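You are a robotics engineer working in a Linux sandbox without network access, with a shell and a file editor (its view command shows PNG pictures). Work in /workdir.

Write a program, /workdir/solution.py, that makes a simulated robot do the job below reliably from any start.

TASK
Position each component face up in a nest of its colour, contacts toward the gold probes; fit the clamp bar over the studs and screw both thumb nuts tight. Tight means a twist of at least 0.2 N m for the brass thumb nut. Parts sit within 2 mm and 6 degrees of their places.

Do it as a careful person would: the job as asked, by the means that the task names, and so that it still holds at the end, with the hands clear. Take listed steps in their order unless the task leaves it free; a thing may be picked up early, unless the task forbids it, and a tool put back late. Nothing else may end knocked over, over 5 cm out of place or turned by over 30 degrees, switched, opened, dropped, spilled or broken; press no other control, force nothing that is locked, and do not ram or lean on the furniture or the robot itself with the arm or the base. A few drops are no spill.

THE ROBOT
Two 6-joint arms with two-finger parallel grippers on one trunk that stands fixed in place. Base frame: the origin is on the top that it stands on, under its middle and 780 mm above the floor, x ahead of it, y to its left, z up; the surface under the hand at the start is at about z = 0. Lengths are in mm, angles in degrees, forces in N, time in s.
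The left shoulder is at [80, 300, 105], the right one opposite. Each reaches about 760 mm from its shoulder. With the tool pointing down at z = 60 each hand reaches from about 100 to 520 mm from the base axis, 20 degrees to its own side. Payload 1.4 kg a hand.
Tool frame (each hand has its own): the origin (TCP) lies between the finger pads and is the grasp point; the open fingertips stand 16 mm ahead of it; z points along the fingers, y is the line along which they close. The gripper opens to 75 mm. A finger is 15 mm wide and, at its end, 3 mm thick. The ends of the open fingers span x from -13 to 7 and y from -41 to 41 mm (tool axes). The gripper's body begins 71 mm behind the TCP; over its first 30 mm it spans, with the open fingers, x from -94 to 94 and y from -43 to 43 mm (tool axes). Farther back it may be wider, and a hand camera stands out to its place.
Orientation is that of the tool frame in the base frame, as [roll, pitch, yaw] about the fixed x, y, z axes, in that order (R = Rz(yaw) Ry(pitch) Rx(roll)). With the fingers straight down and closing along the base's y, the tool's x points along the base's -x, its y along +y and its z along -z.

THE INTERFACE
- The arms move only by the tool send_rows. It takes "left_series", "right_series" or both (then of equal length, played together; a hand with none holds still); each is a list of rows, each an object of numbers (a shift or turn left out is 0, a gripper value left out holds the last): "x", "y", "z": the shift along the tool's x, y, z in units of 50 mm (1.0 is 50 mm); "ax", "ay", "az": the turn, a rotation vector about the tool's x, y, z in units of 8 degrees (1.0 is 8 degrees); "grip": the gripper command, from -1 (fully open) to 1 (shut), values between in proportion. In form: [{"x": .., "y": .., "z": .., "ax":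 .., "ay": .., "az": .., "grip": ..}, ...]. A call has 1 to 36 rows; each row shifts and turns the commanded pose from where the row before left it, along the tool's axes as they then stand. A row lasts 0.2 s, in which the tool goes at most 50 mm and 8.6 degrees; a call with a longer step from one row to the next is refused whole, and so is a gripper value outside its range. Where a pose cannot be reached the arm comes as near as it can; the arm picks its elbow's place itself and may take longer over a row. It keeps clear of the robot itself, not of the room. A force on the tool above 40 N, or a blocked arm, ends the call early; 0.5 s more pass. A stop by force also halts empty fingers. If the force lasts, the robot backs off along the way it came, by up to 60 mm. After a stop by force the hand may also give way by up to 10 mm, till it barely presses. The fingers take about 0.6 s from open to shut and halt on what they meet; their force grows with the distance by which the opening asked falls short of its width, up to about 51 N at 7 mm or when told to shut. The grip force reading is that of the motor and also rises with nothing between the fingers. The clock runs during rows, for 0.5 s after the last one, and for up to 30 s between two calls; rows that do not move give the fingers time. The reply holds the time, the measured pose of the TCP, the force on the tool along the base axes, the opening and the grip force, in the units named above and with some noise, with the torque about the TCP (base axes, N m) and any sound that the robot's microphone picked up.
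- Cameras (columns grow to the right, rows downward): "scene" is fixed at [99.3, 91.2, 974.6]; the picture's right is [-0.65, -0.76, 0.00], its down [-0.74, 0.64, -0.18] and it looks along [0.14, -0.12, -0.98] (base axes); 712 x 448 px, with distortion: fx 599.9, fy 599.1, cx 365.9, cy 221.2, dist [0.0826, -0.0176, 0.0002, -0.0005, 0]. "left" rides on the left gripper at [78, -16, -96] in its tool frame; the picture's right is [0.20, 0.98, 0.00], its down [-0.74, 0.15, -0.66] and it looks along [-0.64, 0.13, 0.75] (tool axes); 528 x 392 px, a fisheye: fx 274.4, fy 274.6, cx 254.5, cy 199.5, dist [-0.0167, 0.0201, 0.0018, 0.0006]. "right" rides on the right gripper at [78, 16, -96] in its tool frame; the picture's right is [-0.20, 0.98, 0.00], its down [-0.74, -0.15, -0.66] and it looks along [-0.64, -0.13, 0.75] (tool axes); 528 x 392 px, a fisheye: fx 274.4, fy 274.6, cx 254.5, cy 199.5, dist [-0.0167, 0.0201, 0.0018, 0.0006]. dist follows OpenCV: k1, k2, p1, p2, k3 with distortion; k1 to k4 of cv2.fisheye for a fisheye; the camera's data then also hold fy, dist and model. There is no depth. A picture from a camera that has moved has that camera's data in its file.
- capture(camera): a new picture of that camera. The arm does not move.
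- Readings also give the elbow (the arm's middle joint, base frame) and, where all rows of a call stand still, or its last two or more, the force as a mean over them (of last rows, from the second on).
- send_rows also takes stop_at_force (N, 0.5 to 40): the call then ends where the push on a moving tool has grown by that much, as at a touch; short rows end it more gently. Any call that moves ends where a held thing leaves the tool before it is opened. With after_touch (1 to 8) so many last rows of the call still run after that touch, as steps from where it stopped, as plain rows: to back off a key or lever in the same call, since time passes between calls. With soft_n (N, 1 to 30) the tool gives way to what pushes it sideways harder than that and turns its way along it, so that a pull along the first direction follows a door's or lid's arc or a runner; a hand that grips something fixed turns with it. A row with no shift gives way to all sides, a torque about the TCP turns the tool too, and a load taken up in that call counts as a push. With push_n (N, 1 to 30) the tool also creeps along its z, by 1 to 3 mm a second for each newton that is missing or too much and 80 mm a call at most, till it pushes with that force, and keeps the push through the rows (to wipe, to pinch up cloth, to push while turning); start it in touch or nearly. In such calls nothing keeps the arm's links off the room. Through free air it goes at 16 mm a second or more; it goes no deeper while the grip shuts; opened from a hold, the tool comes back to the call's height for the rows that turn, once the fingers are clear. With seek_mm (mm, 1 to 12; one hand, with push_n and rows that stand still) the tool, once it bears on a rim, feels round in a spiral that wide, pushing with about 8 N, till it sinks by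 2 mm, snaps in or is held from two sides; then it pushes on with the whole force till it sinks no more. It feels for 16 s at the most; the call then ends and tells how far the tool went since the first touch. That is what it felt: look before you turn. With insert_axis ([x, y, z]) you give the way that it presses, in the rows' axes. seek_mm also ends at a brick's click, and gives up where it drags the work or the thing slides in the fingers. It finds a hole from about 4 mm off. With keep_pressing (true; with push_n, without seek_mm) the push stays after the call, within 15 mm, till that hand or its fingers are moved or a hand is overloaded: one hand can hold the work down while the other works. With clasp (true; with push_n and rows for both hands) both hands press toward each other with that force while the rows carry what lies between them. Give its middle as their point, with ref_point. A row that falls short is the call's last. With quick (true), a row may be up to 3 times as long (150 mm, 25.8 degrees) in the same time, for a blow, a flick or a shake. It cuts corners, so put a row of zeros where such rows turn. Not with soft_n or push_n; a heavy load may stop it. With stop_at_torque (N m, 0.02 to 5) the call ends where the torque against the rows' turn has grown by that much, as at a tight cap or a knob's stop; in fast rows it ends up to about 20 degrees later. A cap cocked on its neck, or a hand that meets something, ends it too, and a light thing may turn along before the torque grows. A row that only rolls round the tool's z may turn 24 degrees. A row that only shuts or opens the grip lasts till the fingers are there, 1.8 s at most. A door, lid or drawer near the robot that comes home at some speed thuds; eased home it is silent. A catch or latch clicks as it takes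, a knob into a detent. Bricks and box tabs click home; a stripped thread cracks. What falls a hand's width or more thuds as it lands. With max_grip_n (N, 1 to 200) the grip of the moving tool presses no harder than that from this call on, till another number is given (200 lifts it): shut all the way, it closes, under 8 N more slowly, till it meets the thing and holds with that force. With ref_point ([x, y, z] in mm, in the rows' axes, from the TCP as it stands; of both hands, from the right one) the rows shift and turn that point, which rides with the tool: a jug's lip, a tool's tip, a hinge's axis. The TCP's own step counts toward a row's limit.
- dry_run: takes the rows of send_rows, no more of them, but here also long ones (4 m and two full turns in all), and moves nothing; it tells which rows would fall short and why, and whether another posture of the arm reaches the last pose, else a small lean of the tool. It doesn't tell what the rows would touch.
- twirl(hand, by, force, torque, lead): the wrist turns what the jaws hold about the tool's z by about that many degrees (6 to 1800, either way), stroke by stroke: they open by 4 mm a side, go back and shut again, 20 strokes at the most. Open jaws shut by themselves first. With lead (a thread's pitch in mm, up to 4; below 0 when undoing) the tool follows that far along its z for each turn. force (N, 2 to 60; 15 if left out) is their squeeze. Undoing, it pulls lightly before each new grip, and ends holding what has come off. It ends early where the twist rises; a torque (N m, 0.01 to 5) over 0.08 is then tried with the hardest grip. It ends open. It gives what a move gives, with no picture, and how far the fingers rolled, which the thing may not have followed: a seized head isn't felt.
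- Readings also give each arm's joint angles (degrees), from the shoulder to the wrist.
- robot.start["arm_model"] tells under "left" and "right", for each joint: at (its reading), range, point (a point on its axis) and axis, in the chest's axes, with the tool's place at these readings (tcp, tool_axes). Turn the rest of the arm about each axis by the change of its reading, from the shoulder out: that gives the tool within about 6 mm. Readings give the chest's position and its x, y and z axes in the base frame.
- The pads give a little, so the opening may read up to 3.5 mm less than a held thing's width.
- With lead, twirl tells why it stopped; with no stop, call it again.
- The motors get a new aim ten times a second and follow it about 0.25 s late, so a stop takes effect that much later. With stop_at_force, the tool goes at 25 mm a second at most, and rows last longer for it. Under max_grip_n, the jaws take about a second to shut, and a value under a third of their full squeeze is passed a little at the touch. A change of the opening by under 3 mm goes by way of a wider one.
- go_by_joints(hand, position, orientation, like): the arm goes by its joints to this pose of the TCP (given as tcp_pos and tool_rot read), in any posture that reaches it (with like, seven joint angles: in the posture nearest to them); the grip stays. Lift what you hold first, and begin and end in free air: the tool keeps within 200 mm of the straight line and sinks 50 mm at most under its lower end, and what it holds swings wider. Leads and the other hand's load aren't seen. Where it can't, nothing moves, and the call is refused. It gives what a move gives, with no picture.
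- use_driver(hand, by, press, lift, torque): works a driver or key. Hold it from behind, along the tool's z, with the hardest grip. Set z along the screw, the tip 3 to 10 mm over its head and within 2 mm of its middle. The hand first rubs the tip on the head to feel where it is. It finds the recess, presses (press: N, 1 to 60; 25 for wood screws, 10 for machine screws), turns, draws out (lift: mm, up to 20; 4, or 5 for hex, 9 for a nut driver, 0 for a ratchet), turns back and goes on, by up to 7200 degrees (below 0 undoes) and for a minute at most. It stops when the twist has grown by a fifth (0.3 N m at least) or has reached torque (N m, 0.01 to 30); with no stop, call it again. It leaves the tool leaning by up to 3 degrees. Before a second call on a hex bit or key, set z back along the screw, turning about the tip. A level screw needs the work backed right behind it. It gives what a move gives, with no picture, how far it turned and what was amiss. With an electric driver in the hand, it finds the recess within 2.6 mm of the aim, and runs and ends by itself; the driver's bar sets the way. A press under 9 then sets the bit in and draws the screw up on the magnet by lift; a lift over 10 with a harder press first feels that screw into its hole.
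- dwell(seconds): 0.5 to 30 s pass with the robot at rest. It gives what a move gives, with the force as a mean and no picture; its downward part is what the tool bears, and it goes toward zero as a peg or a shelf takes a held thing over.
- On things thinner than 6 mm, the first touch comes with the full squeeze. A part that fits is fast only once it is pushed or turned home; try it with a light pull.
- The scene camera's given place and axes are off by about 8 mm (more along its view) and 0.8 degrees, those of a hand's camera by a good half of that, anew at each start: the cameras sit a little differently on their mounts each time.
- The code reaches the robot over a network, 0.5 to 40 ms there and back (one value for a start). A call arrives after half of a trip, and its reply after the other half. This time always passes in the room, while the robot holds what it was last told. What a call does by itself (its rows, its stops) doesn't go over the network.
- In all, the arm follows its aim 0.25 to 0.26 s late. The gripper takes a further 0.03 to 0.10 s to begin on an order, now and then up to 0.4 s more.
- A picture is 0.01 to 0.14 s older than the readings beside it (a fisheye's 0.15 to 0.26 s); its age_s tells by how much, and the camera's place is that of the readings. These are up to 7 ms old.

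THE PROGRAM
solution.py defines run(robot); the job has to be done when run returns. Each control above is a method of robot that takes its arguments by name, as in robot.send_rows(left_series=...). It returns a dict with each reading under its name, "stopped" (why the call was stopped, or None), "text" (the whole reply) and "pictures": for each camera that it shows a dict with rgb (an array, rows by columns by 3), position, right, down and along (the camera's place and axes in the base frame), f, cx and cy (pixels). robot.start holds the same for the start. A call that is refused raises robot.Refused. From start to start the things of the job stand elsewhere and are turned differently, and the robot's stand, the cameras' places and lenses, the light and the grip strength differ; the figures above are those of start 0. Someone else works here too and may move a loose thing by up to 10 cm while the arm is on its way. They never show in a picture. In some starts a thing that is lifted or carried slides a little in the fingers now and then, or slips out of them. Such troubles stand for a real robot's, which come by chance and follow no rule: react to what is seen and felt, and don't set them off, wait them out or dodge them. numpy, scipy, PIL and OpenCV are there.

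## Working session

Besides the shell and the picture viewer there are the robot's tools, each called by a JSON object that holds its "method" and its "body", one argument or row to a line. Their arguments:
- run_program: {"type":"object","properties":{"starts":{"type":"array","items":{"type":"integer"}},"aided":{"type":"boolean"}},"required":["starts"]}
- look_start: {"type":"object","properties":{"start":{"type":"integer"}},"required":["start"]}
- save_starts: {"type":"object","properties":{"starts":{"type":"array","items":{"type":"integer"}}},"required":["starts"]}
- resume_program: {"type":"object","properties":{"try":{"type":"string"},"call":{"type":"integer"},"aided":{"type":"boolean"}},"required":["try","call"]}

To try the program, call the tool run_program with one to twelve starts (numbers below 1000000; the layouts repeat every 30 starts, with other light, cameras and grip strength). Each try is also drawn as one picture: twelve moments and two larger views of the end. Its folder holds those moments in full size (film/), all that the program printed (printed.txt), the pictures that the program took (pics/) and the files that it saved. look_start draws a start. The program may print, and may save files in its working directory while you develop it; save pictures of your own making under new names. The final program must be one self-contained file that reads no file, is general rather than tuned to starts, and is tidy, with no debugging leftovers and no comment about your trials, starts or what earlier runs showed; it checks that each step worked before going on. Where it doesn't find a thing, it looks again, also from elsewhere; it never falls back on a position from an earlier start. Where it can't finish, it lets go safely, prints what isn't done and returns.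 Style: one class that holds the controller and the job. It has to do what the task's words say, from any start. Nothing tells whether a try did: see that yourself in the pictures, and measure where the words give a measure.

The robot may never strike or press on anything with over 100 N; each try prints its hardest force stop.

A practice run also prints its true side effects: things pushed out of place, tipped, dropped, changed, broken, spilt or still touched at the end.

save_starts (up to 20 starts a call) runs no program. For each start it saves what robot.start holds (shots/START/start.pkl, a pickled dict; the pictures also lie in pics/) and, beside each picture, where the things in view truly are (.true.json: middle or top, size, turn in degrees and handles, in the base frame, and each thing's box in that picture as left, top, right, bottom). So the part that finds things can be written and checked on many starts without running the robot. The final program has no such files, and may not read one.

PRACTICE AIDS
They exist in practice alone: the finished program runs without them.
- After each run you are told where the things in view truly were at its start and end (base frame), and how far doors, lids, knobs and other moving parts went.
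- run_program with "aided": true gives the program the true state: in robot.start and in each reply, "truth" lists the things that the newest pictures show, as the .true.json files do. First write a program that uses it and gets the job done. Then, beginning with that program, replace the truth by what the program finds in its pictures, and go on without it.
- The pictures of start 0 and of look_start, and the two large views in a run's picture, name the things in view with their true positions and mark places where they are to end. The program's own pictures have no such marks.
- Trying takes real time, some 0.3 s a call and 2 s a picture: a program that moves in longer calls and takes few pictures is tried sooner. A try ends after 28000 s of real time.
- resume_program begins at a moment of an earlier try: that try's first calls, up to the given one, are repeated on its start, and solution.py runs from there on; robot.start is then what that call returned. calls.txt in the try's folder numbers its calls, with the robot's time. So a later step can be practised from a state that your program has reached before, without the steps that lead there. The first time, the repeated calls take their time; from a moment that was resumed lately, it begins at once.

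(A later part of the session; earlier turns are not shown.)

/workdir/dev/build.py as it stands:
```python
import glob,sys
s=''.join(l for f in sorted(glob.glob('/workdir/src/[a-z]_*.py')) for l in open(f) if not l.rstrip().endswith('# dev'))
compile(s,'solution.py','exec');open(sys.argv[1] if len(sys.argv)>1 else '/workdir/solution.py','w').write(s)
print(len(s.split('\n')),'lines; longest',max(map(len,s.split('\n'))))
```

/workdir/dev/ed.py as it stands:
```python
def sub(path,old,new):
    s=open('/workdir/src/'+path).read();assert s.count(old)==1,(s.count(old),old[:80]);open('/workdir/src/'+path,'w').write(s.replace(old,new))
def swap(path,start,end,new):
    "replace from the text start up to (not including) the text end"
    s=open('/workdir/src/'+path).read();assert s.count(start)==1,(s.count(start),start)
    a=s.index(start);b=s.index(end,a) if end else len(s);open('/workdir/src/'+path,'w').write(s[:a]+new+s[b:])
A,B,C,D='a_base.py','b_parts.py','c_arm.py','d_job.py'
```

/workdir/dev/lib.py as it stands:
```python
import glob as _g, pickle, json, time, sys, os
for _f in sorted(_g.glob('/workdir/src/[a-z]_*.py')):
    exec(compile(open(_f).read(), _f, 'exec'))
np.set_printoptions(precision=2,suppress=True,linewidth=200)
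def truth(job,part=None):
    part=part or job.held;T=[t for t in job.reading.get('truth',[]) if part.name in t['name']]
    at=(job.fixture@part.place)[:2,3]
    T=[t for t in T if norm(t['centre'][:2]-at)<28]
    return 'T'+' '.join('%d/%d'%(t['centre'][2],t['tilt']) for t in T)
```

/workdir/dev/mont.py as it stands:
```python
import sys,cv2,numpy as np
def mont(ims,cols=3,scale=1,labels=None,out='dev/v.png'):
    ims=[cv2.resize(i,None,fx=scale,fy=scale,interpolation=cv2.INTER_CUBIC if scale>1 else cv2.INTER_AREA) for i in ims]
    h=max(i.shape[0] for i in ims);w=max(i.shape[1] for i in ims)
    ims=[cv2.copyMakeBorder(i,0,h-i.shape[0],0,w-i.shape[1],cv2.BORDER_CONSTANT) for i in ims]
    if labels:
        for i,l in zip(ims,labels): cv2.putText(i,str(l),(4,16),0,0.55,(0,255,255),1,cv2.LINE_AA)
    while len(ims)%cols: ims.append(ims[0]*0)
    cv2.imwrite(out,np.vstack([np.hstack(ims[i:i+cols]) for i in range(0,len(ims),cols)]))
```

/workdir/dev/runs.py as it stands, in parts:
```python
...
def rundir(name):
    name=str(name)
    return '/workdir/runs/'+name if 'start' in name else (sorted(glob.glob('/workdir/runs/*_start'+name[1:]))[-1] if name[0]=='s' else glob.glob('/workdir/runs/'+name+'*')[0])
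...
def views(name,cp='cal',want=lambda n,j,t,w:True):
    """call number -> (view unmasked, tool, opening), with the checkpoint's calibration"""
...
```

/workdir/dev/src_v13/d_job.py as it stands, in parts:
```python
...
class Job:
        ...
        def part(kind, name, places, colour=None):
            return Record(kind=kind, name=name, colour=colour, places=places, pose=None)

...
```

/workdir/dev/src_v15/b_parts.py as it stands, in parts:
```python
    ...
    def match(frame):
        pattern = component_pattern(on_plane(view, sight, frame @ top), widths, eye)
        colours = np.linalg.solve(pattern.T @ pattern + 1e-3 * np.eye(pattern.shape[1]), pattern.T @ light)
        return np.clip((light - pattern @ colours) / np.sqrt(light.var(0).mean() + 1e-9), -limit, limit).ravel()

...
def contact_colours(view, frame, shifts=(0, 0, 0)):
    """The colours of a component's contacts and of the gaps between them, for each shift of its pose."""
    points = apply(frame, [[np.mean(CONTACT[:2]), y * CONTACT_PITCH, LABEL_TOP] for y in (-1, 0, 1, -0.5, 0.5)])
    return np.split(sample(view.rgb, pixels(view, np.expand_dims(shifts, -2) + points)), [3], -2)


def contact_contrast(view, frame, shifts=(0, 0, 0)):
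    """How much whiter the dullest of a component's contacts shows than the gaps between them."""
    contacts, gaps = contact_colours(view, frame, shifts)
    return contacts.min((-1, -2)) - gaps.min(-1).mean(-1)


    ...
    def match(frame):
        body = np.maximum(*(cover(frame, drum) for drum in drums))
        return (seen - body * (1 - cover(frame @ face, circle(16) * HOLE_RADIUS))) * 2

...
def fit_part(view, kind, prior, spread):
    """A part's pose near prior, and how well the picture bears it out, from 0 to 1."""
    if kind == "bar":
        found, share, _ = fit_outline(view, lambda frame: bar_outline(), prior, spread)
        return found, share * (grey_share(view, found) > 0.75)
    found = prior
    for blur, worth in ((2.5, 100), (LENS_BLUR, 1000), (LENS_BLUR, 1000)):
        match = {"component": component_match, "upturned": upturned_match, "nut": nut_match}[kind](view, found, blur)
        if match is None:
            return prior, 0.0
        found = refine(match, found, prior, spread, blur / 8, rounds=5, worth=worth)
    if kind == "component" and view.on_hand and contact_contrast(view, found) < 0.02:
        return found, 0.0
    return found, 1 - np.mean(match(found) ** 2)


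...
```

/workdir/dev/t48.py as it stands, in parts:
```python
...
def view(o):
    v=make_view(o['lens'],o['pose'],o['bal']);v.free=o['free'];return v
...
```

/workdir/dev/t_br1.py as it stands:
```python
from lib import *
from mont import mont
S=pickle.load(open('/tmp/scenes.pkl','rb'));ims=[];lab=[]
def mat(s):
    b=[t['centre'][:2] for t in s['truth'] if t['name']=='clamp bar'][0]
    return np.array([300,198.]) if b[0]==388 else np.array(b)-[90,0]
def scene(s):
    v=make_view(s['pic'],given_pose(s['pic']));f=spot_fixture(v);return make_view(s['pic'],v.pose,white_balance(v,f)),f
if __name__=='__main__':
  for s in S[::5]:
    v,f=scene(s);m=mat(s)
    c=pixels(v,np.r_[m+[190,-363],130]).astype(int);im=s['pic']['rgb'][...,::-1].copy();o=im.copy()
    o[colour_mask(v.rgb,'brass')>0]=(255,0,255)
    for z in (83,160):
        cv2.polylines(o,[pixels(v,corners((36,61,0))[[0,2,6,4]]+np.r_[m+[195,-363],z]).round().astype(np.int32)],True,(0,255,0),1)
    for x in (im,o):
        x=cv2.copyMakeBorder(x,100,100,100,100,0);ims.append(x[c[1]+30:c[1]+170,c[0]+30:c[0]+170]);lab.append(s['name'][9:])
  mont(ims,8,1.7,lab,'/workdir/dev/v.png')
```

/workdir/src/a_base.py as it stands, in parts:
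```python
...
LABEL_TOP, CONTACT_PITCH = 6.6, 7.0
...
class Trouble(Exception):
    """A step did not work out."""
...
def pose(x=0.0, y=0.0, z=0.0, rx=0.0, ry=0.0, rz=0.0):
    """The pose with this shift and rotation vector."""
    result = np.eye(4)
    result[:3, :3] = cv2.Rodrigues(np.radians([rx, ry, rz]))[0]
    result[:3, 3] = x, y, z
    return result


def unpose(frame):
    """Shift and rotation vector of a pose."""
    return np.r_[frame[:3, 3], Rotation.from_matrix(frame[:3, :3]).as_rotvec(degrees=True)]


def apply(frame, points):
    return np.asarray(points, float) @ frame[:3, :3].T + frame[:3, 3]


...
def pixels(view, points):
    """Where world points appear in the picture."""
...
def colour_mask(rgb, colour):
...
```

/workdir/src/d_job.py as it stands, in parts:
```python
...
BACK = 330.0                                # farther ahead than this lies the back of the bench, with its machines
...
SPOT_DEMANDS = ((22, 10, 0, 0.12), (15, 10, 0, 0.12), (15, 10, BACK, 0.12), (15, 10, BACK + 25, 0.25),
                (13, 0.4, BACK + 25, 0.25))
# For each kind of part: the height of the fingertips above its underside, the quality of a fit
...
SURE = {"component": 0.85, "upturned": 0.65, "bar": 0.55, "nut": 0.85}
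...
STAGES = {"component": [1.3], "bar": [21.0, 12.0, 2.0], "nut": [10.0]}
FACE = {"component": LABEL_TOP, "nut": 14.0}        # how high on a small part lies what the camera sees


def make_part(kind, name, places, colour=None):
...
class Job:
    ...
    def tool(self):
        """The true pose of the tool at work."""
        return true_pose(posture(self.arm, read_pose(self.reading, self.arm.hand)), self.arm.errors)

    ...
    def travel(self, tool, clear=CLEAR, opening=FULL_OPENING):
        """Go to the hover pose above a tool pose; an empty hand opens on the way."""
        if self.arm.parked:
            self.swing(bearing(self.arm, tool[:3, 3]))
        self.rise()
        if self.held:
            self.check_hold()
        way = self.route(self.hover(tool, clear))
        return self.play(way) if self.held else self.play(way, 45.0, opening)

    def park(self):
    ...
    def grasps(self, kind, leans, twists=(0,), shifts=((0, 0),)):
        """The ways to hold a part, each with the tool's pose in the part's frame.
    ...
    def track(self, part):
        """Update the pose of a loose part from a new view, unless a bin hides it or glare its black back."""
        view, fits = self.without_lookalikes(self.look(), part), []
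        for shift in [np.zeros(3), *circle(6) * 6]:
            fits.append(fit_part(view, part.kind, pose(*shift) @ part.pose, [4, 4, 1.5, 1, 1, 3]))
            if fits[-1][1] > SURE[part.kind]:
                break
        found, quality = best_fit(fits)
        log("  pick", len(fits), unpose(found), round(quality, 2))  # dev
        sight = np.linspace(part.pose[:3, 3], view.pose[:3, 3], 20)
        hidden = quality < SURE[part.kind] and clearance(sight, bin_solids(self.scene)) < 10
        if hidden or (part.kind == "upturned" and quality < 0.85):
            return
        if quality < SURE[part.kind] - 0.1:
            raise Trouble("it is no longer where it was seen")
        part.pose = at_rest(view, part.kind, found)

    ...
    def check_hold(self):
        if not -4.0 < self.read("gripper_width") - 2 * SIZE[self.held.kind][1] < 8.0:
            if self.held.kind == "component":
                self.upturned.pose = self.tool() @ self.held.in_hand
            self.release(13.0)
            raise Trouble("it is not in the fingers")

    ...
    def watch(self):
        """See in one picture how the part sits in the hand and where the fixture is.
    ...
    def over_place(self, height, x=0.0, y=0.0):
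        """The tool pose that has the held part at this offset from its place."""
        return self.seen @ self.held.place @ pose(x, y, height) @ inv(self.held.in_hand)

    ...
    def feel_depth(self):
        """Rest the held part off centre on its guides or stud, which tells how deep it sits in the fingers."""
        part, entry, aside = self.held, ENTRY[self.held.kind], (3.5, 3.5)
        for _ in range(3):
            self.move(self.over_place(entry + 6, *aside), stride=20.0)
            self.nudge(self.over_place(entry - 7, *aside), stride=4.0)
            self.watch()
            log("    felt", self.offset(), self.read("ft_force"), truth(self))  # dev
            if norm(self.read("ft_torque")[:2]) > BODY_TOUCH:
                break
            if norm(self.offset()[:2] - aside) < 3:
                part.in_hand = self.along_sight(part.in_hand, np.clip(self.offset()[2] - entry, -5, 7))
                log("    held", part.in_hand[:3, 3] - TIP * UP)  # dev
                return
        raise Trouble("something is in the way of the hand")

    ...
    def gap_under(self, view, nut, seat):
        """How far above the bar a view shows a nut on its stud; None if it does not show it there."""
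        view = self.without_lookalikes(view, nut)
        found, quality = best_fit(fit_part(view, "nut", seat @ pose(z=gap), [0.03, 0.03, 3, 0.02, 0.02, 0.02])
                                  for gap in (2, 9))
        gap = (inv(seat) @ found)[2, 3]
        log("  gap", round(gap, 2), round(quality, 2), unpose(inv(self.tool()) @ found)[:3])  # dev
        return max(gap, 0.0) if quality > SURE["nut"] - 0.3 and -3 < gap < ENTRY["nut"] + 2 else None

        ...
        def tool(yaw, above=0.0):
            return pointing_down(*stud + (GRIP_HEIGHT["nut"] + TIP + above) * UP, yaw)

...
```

View /workdir/dev/v.png

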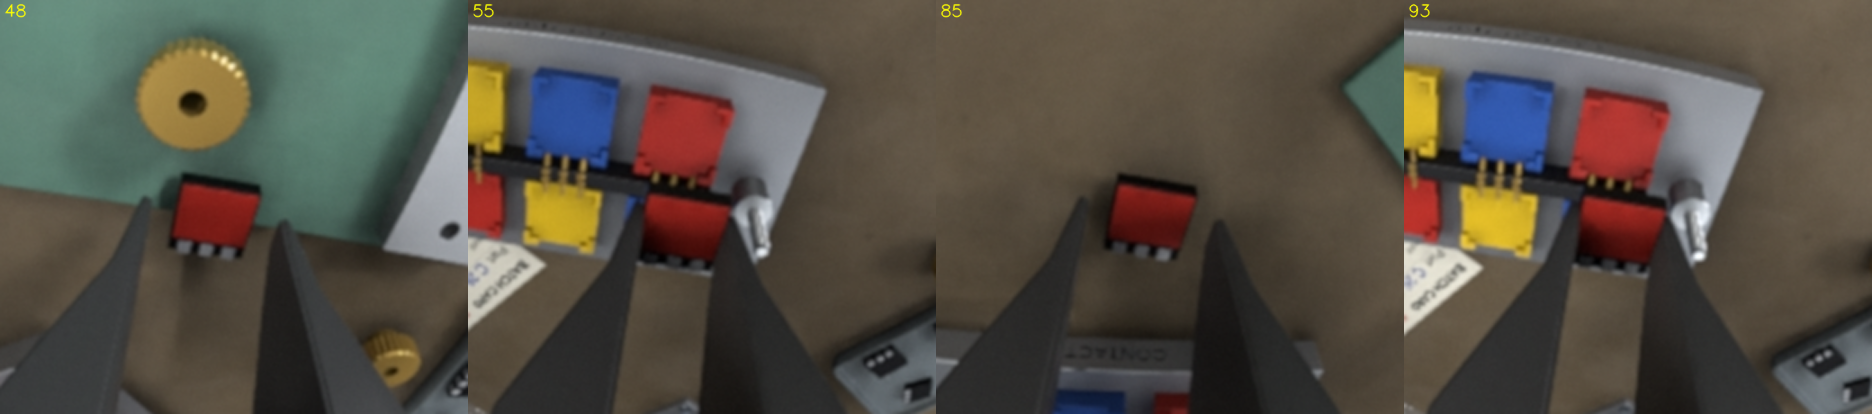

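```bash
cd /workdir/dev && cat > t_cc.py <<'EOF'
from lib import *
import lib,runs
j,V=runs.views('053_start91',want=lambda n,*a:n in(55,93,131))
g=[g for g in j.grasps('component',[0]) if g.yaw==180][0]
cc=lib.contact_contrast;lib.contact_contrast=lambda *a:1
for n in V:
    e=V[n].tool@inv(g.tool);v=V[n].view
    fits=[fit_part(v,'component',e@pose(x,0,-2,ry=t),[3,1,3,2,1,2]) for x in range(-8,9,4) for t in (0,)]+[fit_part(v,'component',e,[3,.5,3,.5,1,.5])]
    for f,q in fits: print(n,unpose(inv(e)@f),round(q,3),round(float(cc(v,f)),3),contact_colours(v,f)[0].min(-1),contact_colours(v,f)[1].min(-1))
EOF
python3 t_cc.py; cd ..; grep "in hand" runs/053_start91/out.txt | cut -c1-100 | head -50 | awk 'NR%4==0'; grep -h "mount" runs/053*/out.txt | cut -c1-90
```

```text
55 [-5.31  1.02  3.34  1.46 -0.99  2.22] 0.805 -0.021 [0.2  0.22 0.23] [0.21 0.23]
55 [3.7  1.14 6.54 0.66 1.6  1.08] 0.946 -0.045 [0.3  0.23 0.24] [0.27 0.29]
55 [ 2.63  0.66  2.81  1.73 -1.89 -0.72] 0.984 -0.004 [0.23 0.18 0.08] [0.07 0.1 ]
55 [ 5.51 -0.35 -0.14 -0.67 -3.64 -1.32] 0.825 -0.018 [0.03 0.03 0.01] [0.04 0.02]
55 [ 9.23 -0.02  0.39  4.91 -3.    1.69] 0.587 -0.02 [0.04 0.04 0.02] [0.04 0.03]
55 [ 2.27  0.35  2.35  0.67 -1.77 -0.05] 0.982 -0.0 [0.24 0.18 0.08] [0.08 0.09]
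93 [-4.05  1.33  5.34  0.15 -1.12  2.35] 0.817 -0.02 [0.23 0.24 0.26] [0.24 0.26]
93 [ 2.69  0.87  4.19  1.97 -1.86 -1.27] 0.982 -0.032 [0.3 0.2 0.1] [0.12 0.15]
93 [ 2.74  0.88  4.26  1.97 -1.87 -1.27] 0.983 -0.032 [0.3 0.2 0.1] [0.12 0.15]
93 [ 5.51 -0.39  0.45 -0.66 -3.93 -0.88] 0.79 -0.024 [0.05 0.04 0.01] [0.05 0.03]
93 [14.26  1.11  3.49  3.71  2.78  0.86] 0.679 -0.025 [0.06 0.06 0.04] [0.07 0.06]
93 [ 2.63  0.64  4.06  0.68 -2.02 -0.5 ] 0.983 -0.014 [0.31 0.2  0.1 ] [0.11 0.13]
131 [-5.98  0.23  2.97  0.22 -1.32 -0.83] 0.747 -0.016 [0.21 0.22 0.23] [0.22 0.23]
131 [4.7  1.2  9.1  1.49 2.34 0.91] 0.897 -0.036 [0.38 0.36 0.31] [0.38 0.32]
131 [ 2.66  0.81  3.16  1.8  -1.71 -1.28] 0.976 0.042 [0.26 0.16 0.11] [0.03 0.1 ]
131 [ 5.94 -0.12  0.84 -0.09 -3.67 -0.21] 0.772 -0.015 [0.05 0.03 0.02] [0.03 0.03]
131 [14.4   1.34  4.29  2.51  2.41  1.03] 0.617 -0.026 [0.05 0.05 0.02] [0.06 0.04]
131 [ 3.62  0.6   4.52  0.53 -1.87 -0.52] 0.969 0.017 [0.28 0.16 0.11] [0.06 0.13]
[135 166]    in hand [ 1.72  0.41  1.75  0.83 -2.09 -0.57] 0.979 0.979 23.2
[182 212]    in hand [-0.49  0.11  0.81 -0.38 -0.21 -0.64] 0.978 0.978 23.2
[197 224]    in hand [-0.13 -0.02 -0.09 -0.68  0.25 -0.1 ] 0.983 0.983 23.2
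[244 272]    in hand [-0.06 -0.01  0.05  0.08  0.73  0.32] 0.987 0.987 23.2
[292 321]    in hand [ 0.36  0.11 -0.65 -0.24  1.32  0.64] 0.98 0.98 23.2
[400 446]    in hand [ 0.67  0.21 -0.06  0.26  0.09 -0.32] 0.955 0.955 23.2
[415 458]    in hand [-0.48  0.19  0.8   0.09 -0.29 -0.14] 0.975 0.975 23.2
[465 516]    in hand [ 0.9   0.12 -1.06 -0.33 -0.17  0.2 ] 0.981 0.981 23.2
[523 580]    in hand [ 0.27  0.06 -0.8   0.04 -0.49  0.07] 0.811 0.811 39.5
[578 632]    in hand [ 3.64  0.27 -0.68  0.04 -0.34 -0.11] 0.977 0.977 24.6
[593 644]    in hand [ 0.59  0.15 -0.73 -0.01  0.15 -0.06] 0.976 0.976 24.6
[747 879]    in hand [ 0.48  0.05 -0.73 -0.28  0.62 -0.01] 0.968 0.968 24.4
[31 39] mount [  85.32  -18.96 -105.73  -34.57  -27.72   74.47] 0.9
[388 450] mount [ 79.05  19.92 -96.59 -29.43 -36.31  96.9 ] 0.8769230769230769
[648 813] STOP stopped in row 13 (left hand): the torque grew by the amount asked; the com
[806 1077] STOP stopped in row 12 (left hand): the torque grew by the amount asked; the co
[30 38] mount [  81.91  -13.92 -100.45  -34.32  -27.89   74.38] 0.8692307692307693
[179 196] mount [ 70.27  13.46 -89.88 -29.73 -36.21  97.22] 0.9230769230769231
[622 743] STOP stopped in row 12 (left hand): the torque grew by the amount asked; the com
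[813 1050] STOP stopped in row 11 (right hand): the torque grew by the amount asked; the c
[31 37] mount [ 81.72 -12.71 -93.21 -34.37 -27.74  74.84] 0.9461538461538461
[64 84] mount [ 76.73  13.05 -95.28 -29.72 -36.44  96.76] 0.9692307692307692
[1167 1295] STOP stopped in row 12 (right hand): the torque grew by the amount asked; the 
[1328 1548] STOP stopped in row 12 (right hand): the torque grew by the amount asked; the 
[31 39] mount [ 76.59 -20.68 -99.39 -34.27 -27.83  74.72] 0.8461538461538461
[564 682] STOP stopped in row 11 (left hand): the torque grew by the amount asked; the com
[722 916] STOP stopped in row 12 (left hand): the torque grew by the amount asked; the com
[30 37] mount [ 76.23 -18.21 -89.29 -34.51 -27.58  74.47] 0.8692307692307693
[108 141] mount [ 74.66  15.95 -95.29 -29.65 -35.91  97.37] 0.9
[671 807] STOP stopped in row 12 (left hand): the torque grew by the amount asked; the com
[1132 1233] STOP stopped in row 12 (left hand): the torque grew by the amount asked; the c
[32 39] mount [ 86.12 -20.34 -98.92 -34.65 -27.8   74.59] 0.8923076923076924
[376 419] mount [ 80.31  16.39 -95.3  -29.49 -36.23  97.27] 0.9230769230769231
[697 832] STOP stopped in row 12 (left hand): the torque grew by the amount asked; the com
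[858 1087] STOP stopped in row 11 (right hand): the torque grew by the amount asked; the c
[32 39] mount [ 72.46 -12.93 -98.59 -34.81 -27.8   74.69] 0.9384615384615385
[419 456] mount [ 74.42  12.5  -93.4  -29.66 -36.47  97.16] 0.9307692307692308
[803 920] STOP stopped in row 12 (left hand): the torque grew by the amount asked; the com
[1043 1226] STOP stopped in row 12 (left hand): the torque grew by the amount asked; the c
[31 38] mount [  74.7   -13.57 -100.79  -34.49  -27.7    74.66] 0.9384615384615385
[191 233] mount [ 80.61  14.53 -99.59 -29.74 -36.35  96.95] 0.9384615384615385
[32 40] mount [ 79.37 -17.16 -95.77 -34.66 -28.    74.65] 0.9
[639 755] STOP stopped in row 11 (left hand): the torque grew by the amount asked; the com
[840 1038] STOP stopped in row 11 (left hand): the torque grew by the amount asked; the co
[30 38] mount [ 83.2  -14.44 -98.62 -34.76 -27.69  74.63] 0.9538461538461539
[791 848] STOP stopped in row 12 (left hand): the torque grew by the amount asked; the com
[988 1120] STOP stopped in row 12 (left hand): the torque grew by the amount asked; the co
[31 38] mount [  79.6   -16.98 -104.27  -34.19  -27.94   74.15] 0.9076923076923077
[732 834] STOP stopped in row 12 (left hand): the torque grew by the amount asked; the com
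[810 932] mount [ 74.78  17.22 -98.09 -29.28 -36.28  96.81] 0.9230769230769231
[949 1173] STOP stopped in row 12 (right hand): the torque grew by the amount asked; the c
[31 38] mount [  84.08  -16.59 -103.98  -34.43  -27.82   74.63] 0.9230769230769231
[65 85] mount [  86.96   21.55 -102.22  -29.24  -36.22   97.07] 0.9076923076923077
[640 802] STOP stopped in row 12 (left hand): the torque grew by the amount asked; the com
[801 1077] STOP stopped in row 11 (right hand): the torque grew by the amount asked; the c
```

```bash
cd /workdir/dev && cat > e4.py <<'EOF'
from ed import *
sub(B,'''    if kind == "component" and view.on_hand and contact_contrast(view, found) < 0.02:
        return found, 0.0
    return found, 1 - np.mean(match(found) ** 2)
''','''    faint_contacts = kind == "component" and view.on_hand and contact_contrast(view, found) < 0.02
    return found, 1 - np.mean(match(found) ** 2) - 0.2 * faint_contacts
''')
sub(D,'''        self.watch()
        self.misses.append(self.over_place(0))
''','''        self.check_hold()
        self.misses.append(self.over_place(0))
        self.watch()
''')
EOF
python3 e4.py; cd ..; for r in 96 92 90; do grep -B7 "TROUBLE tight" runs/053_start$r/out.txt | grep -v "plan\|SYNC\|settle\|cand" | cut -c1-130; echo; done; W=160 dev/lg 053_start92 340 420 "cand\|check\|SYNC\|bins\|plan \|settle\|in hand\|wide\|JIG\|fixture"; W=160 dev/lg 053_start81 835 860 "cand\|check\|SYNC\|bins\|plan \|settle\|wide\|JIG\|fixture"
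```

```text
[487 500]   pick 1 [ 314.69  312.1     0.5    -2.93   -1.23 -110.75] 0.97
[490 502]   pick 1 [ 314.6   311.91    3.43   -2.15   -1.42 -109.21] 0.98
[493 504]   pick 1 [ 314.75  313.18    4.07   -0.08   -2.76 -107.76] 0.98
[495 507]   width 24.4 55.9
[499 510]   spot [235. 195.   0.   0.   0.  90.]
[500 511] TROUBLE tightening a thumb nut it is not in the fingers
--
[571 558]   chosen ('l', 0, 0, 0, 0, 0, 32, 0.0, (45, 0.0), 20, 45)
[575 566]   pick 1 [239.92 196.66  -2.08   0.11  -0.61   3.85] 0.95
[578 568]   pick 1 [236.91 195.81   1.72  -0.27   0.02   3.94] 0.98
[581 570]   pick 1 [236.16 194.66   2.5   -0.93  -0.13   5.15] 0.98
[583 573]   width 24.8 55.5
[585 576] TROUBLE tightening a thumb nut it is not in the fingers

[833 942]   chosen ('l', 30, -23, 0, 0, 0, 36, 0.01, (8, 0.0), None, 10)
[837 947]   pick 1 [220.22 486.24  -1.19   0.08  -0.01  32.71] 0.9
[840 950]   pick 7 [219.3  485.44  -0.43   1.87   1.37  34.16] 0.79
[843 953]   pick 7 [218.69 484.01   0.36   1.55   2.19  33.82] 0.71
[843 953] TROUBLE tightening a thumb nut it is no longer where it was seen
--
[873 977]   width 24.7 52.0
[876 979]   spot [235. 300.   0.  -0.  -0. -90.]
[879 988]   blocked 0.0
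[880 989]   lower [-1.43  1.66 14.73] [-0.5, -0.5, 2.8]
[881 990] STOP stopped in row 2 (left hand): the held thing left the tool; the commanded pose is now the measured one []
[881 990]   lower [-1.95  2.56 15.19] [0.0, 0.0, 0.4]
[883 990]   spot [280. 300.   0.  -0.  -0. -90.]
[885 993] TROUBLE tightening a thumb nut it is not in the fingers

[734 840]    dry .0 mm and 1.0 degrees; no clear posture reaches the last pose from here; it does with the tool turned by [11.0, 9
[735 840]   chosen ('r', 60, -23, 0, 0, 0, 12, 0.07, (23, 0.07), None, 1)
[740 854]   pick 1 [169.38 261.2    3.93   0.36  -0.19  56.66] 0.93
[743 856]   pick 7 [168.13 260.     7.38  -1.58  -2.74  57.78] 0.75
[746 859]   pick 7 [169.2  259.57   7.61  -0.52  -2.99  57.65] 0.7
[746 859] TROUBLE tightening a thumb nut it is no longer where it was seen
--
[832 887]    dry  mm and 0.0 degrees; no clear posture reaches the last pose from here; it does with the tool turned by [13.0, 25.
[833 887]    dry  mm and 0.0 degrees; no clear posture reaches the last pose from here; it does with the tool turned by [-28.0, 7.
[834 887]    dry 9, 10, 11, 12, 13, 14 (row 6: the arm would meet the robot's body; short by 21.0 mm and 8.0 degrees; no clear pos
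[834 887]   chosen ('r', 60, -23, 0, 0, 0, 13, 0.07, (22, 0.06), None, -37)
[839 908]   pick 1 [169.35 261.23   4.17   0.57  -0.15  58.49] 0.93
[842 910]   pick 7 [167.71 260.39   6.81   0.01  -1.98  58.05] 0.77
[845 914]   pick 7 [168.9  259.29   7.11  -2.    -4.47  56.51] 0.75
[845 914] TROUBLE tightening a thumb nut it is no longer where it was seen

[342 362]   pick 1 [397.11 208.38  -0.53   0.3   -0.17 -48.42] 0.98
[345 364]   pick 1 [397.22 210.04  -0.8    0.85   0.34 -48.23] 0.98
[350 369]   width 25.2 24.2
[354 372]   spot [370.  75.   0.   0.   0. -30.]
[357 384]   blocked 0.0
[358 386]   lower [ 0.05 -1.29 12.59] [1.2, 0.1, 0.0]
[359 388]   lower [ 0.68 -0.02  2.64] [0.2, -1.4, 2.4]
[365 396]   lookout [370.75  74.94   2.63] left
[368 396]   chosen ('l', 0, 0, 0, 0, 0, 19, 0.02, (35, 0.15), 20, 42)
[373 400]   pick 1 [371.81  74.3   -0.19  -0.61  -1.12 -30.29] 0.98
[376 403]   pick 1 [371.15  74.14  -0.23  -1.41  -0.74 -30.6 ] 0.98
[379 405]   pick 1 [371.54  73.73  -1.46  -1.65  -0.85 -30.77] 0.94
[380 406] TROUBLE seating a yellow component the hand did not get to it
[385 414] scene [236.16 111.98   0.     0.     0.   -26.42]
[385 414] FIT yellow component
[389 420]   lookout [370.3   74.2    0.74] left
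[391 420]   chosen ('r', 180, 0, 0, 0, 0, 10, 0.05, (9, 0.11), 9, 25)
[419 456] mount [ 74.42  12.5  -93.4  -29.66 -36.47  97.16] 0.9307692307692308
[419 456]  cal [-9.71 12.9  12.26  2.69  0.6  -0.53] 0.9502762430939227 172
[419 456]  cal [-9.72 12.88 14.86  2.85  0.7  -0.75] 0.9484536082474226 92
[419 456]  cal [-14.85  10.76  12.45   2.59   0.76  -0.61] 0.9244186046511628 159
[419 456]  cal [-14.71  11.41  15.17   2.17   0.59  -1.09] 0.8968253968253969 113
[419 456]  cal [-18.77  11.11  12.27   2.27   0.67  -0.61] 0.9370629370629371 134
[419 456]  cal [-17.92  15.87  13.83   2.62   0.81  -0.99] 0.9783783783783784 181
[419 456]  cal [-19.42  19.64  14.46   2.47   0.57  -0.86] 0.8579545454545454 151
[419 456]  cal [-19.41  20.44  12.48   2.7    0.91  -0.69] 0.923469387755102 181
[419 456] errors right 8 [12.94 -8.11  0.44 -0.03 -0.04  0.13  0.42 -0.52  1.94  0.84  0.51 -0.54  0.    0.06 -0.04  0.23  0.08  0.13 -0.25  0.64 -0.25 -0.03  0
[419 456] CHECKPOINT cal
[836 812]   chosen ('r', 0, 15, 0, 0, 0, 18, 0.01, (34, 0.07), 20, 38)
[840 820]   pick 1 [ 209.14 -131.94    1.2     1.64   -0.04  179.74] 0.99
[843 822]   pick 1 [ 208.51 -132.6     2.02    1.4    -0.71  179.79] 0.98
[846 824]   pick 1 [ 208.77 -133.41    1.76    1.51    0.41  179.43] 0.97
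[848 827]   width 23.2 24.6
[853 837]    in hand [ 1.1   0.31 -0.83 -0.17 -0.55  0.  ] 0.952 0.952 23.2
[853 837]   AIM 0
[857 841]    in hand [ 0.21  0.07  0.49 -0.18 -2.12  0.35] 0.938 0.938 23.2
[857 841]     felt [-10.99   3.85  21.71] [-8.9, 2.0, 17.0] T50/1
[857 841] TROUBLE seating a red component something is in the way of the hand
[860 844]    dry row 8, 10, 11, 12, 13 (row 8: the arm would meet the robot's body; short by 26.0 mm and 0.0 degrees; another posture of the arm reaches the las
```

```bash
cd /workdir/dev && cat > t_n9.py <<'EOF'
from lib import *
import lib,runs
from mont import mont
ims=[];lab=[]
for name,ns in (('053_start92',{837:(220.22,486.24,-1.19),840:(219.3,485.44,-0.43),843:(218.69,484.01,0.36)}),('053_start90',{740:(169.38,261.2,3.93),743:(168.13,260.,7.38),746:(169.2,259.57,7.61)})):
    cp=sorted([os.path.basename(f)[3:-4] for f in runs.glob.glob(runs.rundir(name)+'/cp_s*.pkl')],key=lambda s:int(s[1:]))[-1]
    j,V=runs.views(name,cp,want=lambda n,*a:n in ns)
    for n in ns:
        v=V[n].view;f=pose(*ns[n]);c=pixels(v,apply(f,10*UP)).astype(int)
        im=(np.clip(v.rgb,0,1)*255).astype(np.uint8)[...,::-1].copy();o=im.copy();m=colour_mask(v.rgb,'brass')>0;o[m]=o[m]//2+np.uint8([127,0,127]);o[v.free==0]//=3
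        for x in (im,o): ims.append(x[c[1]-50:c[1]+50,c[0]-50:c[0]+50]);lab.append(n)
mont(ims,6,3,lab,'/workdir/dev/v.png')
EOF
python3 t_n9.py
```

```text
(no output)
```

View /workdir/dev/v.png

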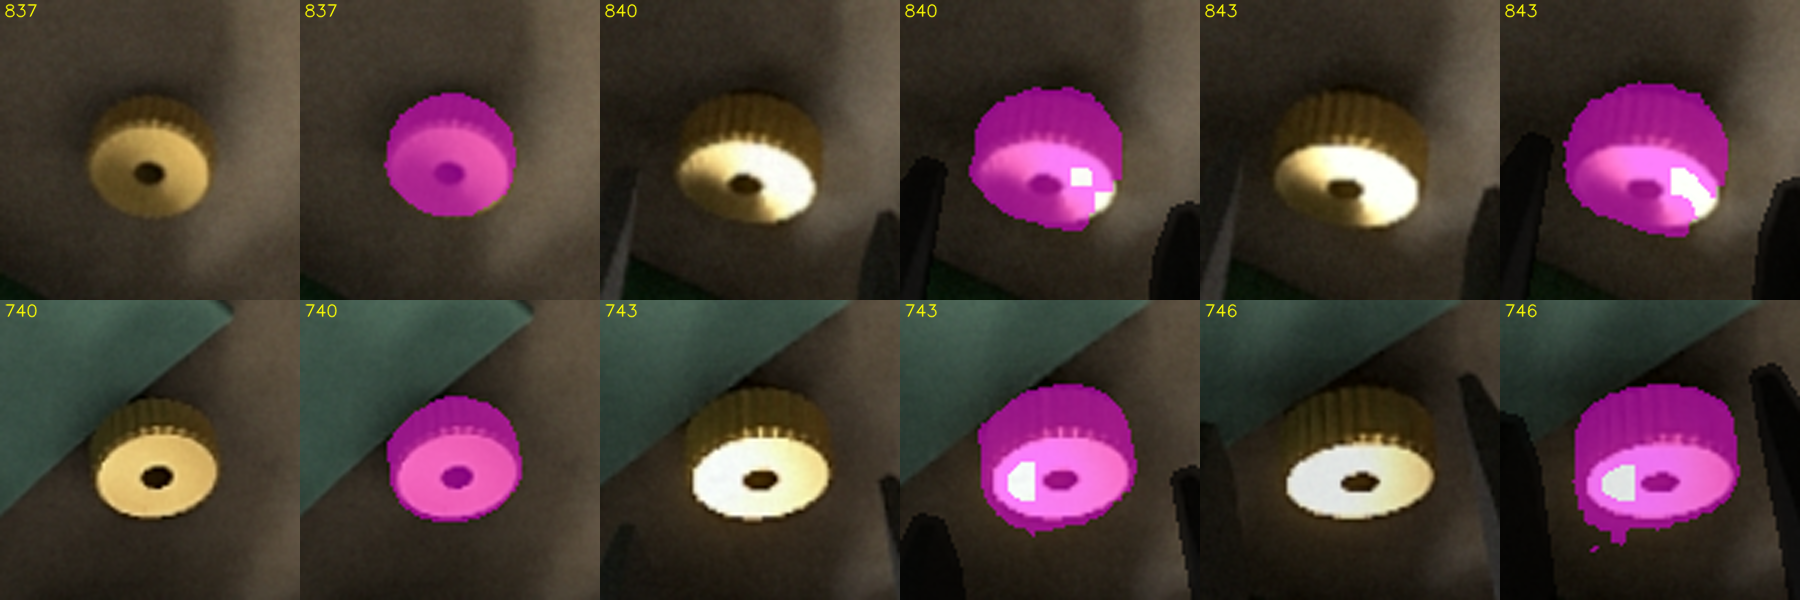

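```bash
cd /workdir/dev && cat > e5.py <<'EOF'
from ed import *
sub(D,'''        if quality < SURE[part.kind] - 0.1:
            raise Trouble("it is no longer where it was seen")
''','''        if quality < (GLARING_NUT if part.kind == "nut" else SURE[part.kind] - 0.1):
            raise Trouble("it is no longer where it was seen")
''')
sub(D,'''quality > SURE["nut"] - 0.3 and''','''quality > GLARING_NUT and''')
sub(D,'''FACE = {"component": LABEL_TOP, "nut": 14.0}        # how high on a small part lies what the camera sees
''','''FACE = {"component": LABEL_TOP, "nut": 14.0}        # how high on a small part lies what the camera sees
GLARING_NUT = 0.55                          # the quality of a fit that a nut keeps even in glare
''')
sub(D,'''(13, 0.4, BACK + 25, 0.25))''','''(13, 3, BACK + 25, 0.35))''')
EOF
python3 e5.py; export OMP_NUM_THREADS=1 OPENBLAS_NUM_THREADS=1; (timeout 400 python3 t_spot2.py new 8 7 6 5 3 2 1 0 22 21 20 16 24 19 18 17 15 14 13 12 11 > /tmp/sp_a.txt 2>&1 &); timeout 400 python3 t_spot2.py new 8 7 6 5 3 2 1 0 22 21 20 16 24 19 18 17 15 14 23 10 9 4; sleep 60; cat /tmp/sp_a.txt; cd ..; python3 dev/build.py dev/built_v16.py; cp -r src dev/src_v16
```

```text
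13 45 b6/0:t0(355,75)TOWER22 c0/90:t2(325,90)TOWER14
11 5 b6/0:t0(190,120)
12 3 b6/0:t0(130,120)
23 85 b6/0:t0(160,105) c0/90:t4(160,90) c0/90:t4(160,90) c5/90:t3(265,165) c5/90:t3(265,165)
10 2 b6/0:t0(280,195) c0/90:t0(295,135)TOWER14 c0/90:t0(295,135)TOWER14 c5/90:t0(295,135)TOWER14 c5/90:t0(295,135)TOWER14
9 3 b6/0:t0(190,90)
4 8 b6/0:t0(280,60)
1849 lines; longest 119
```

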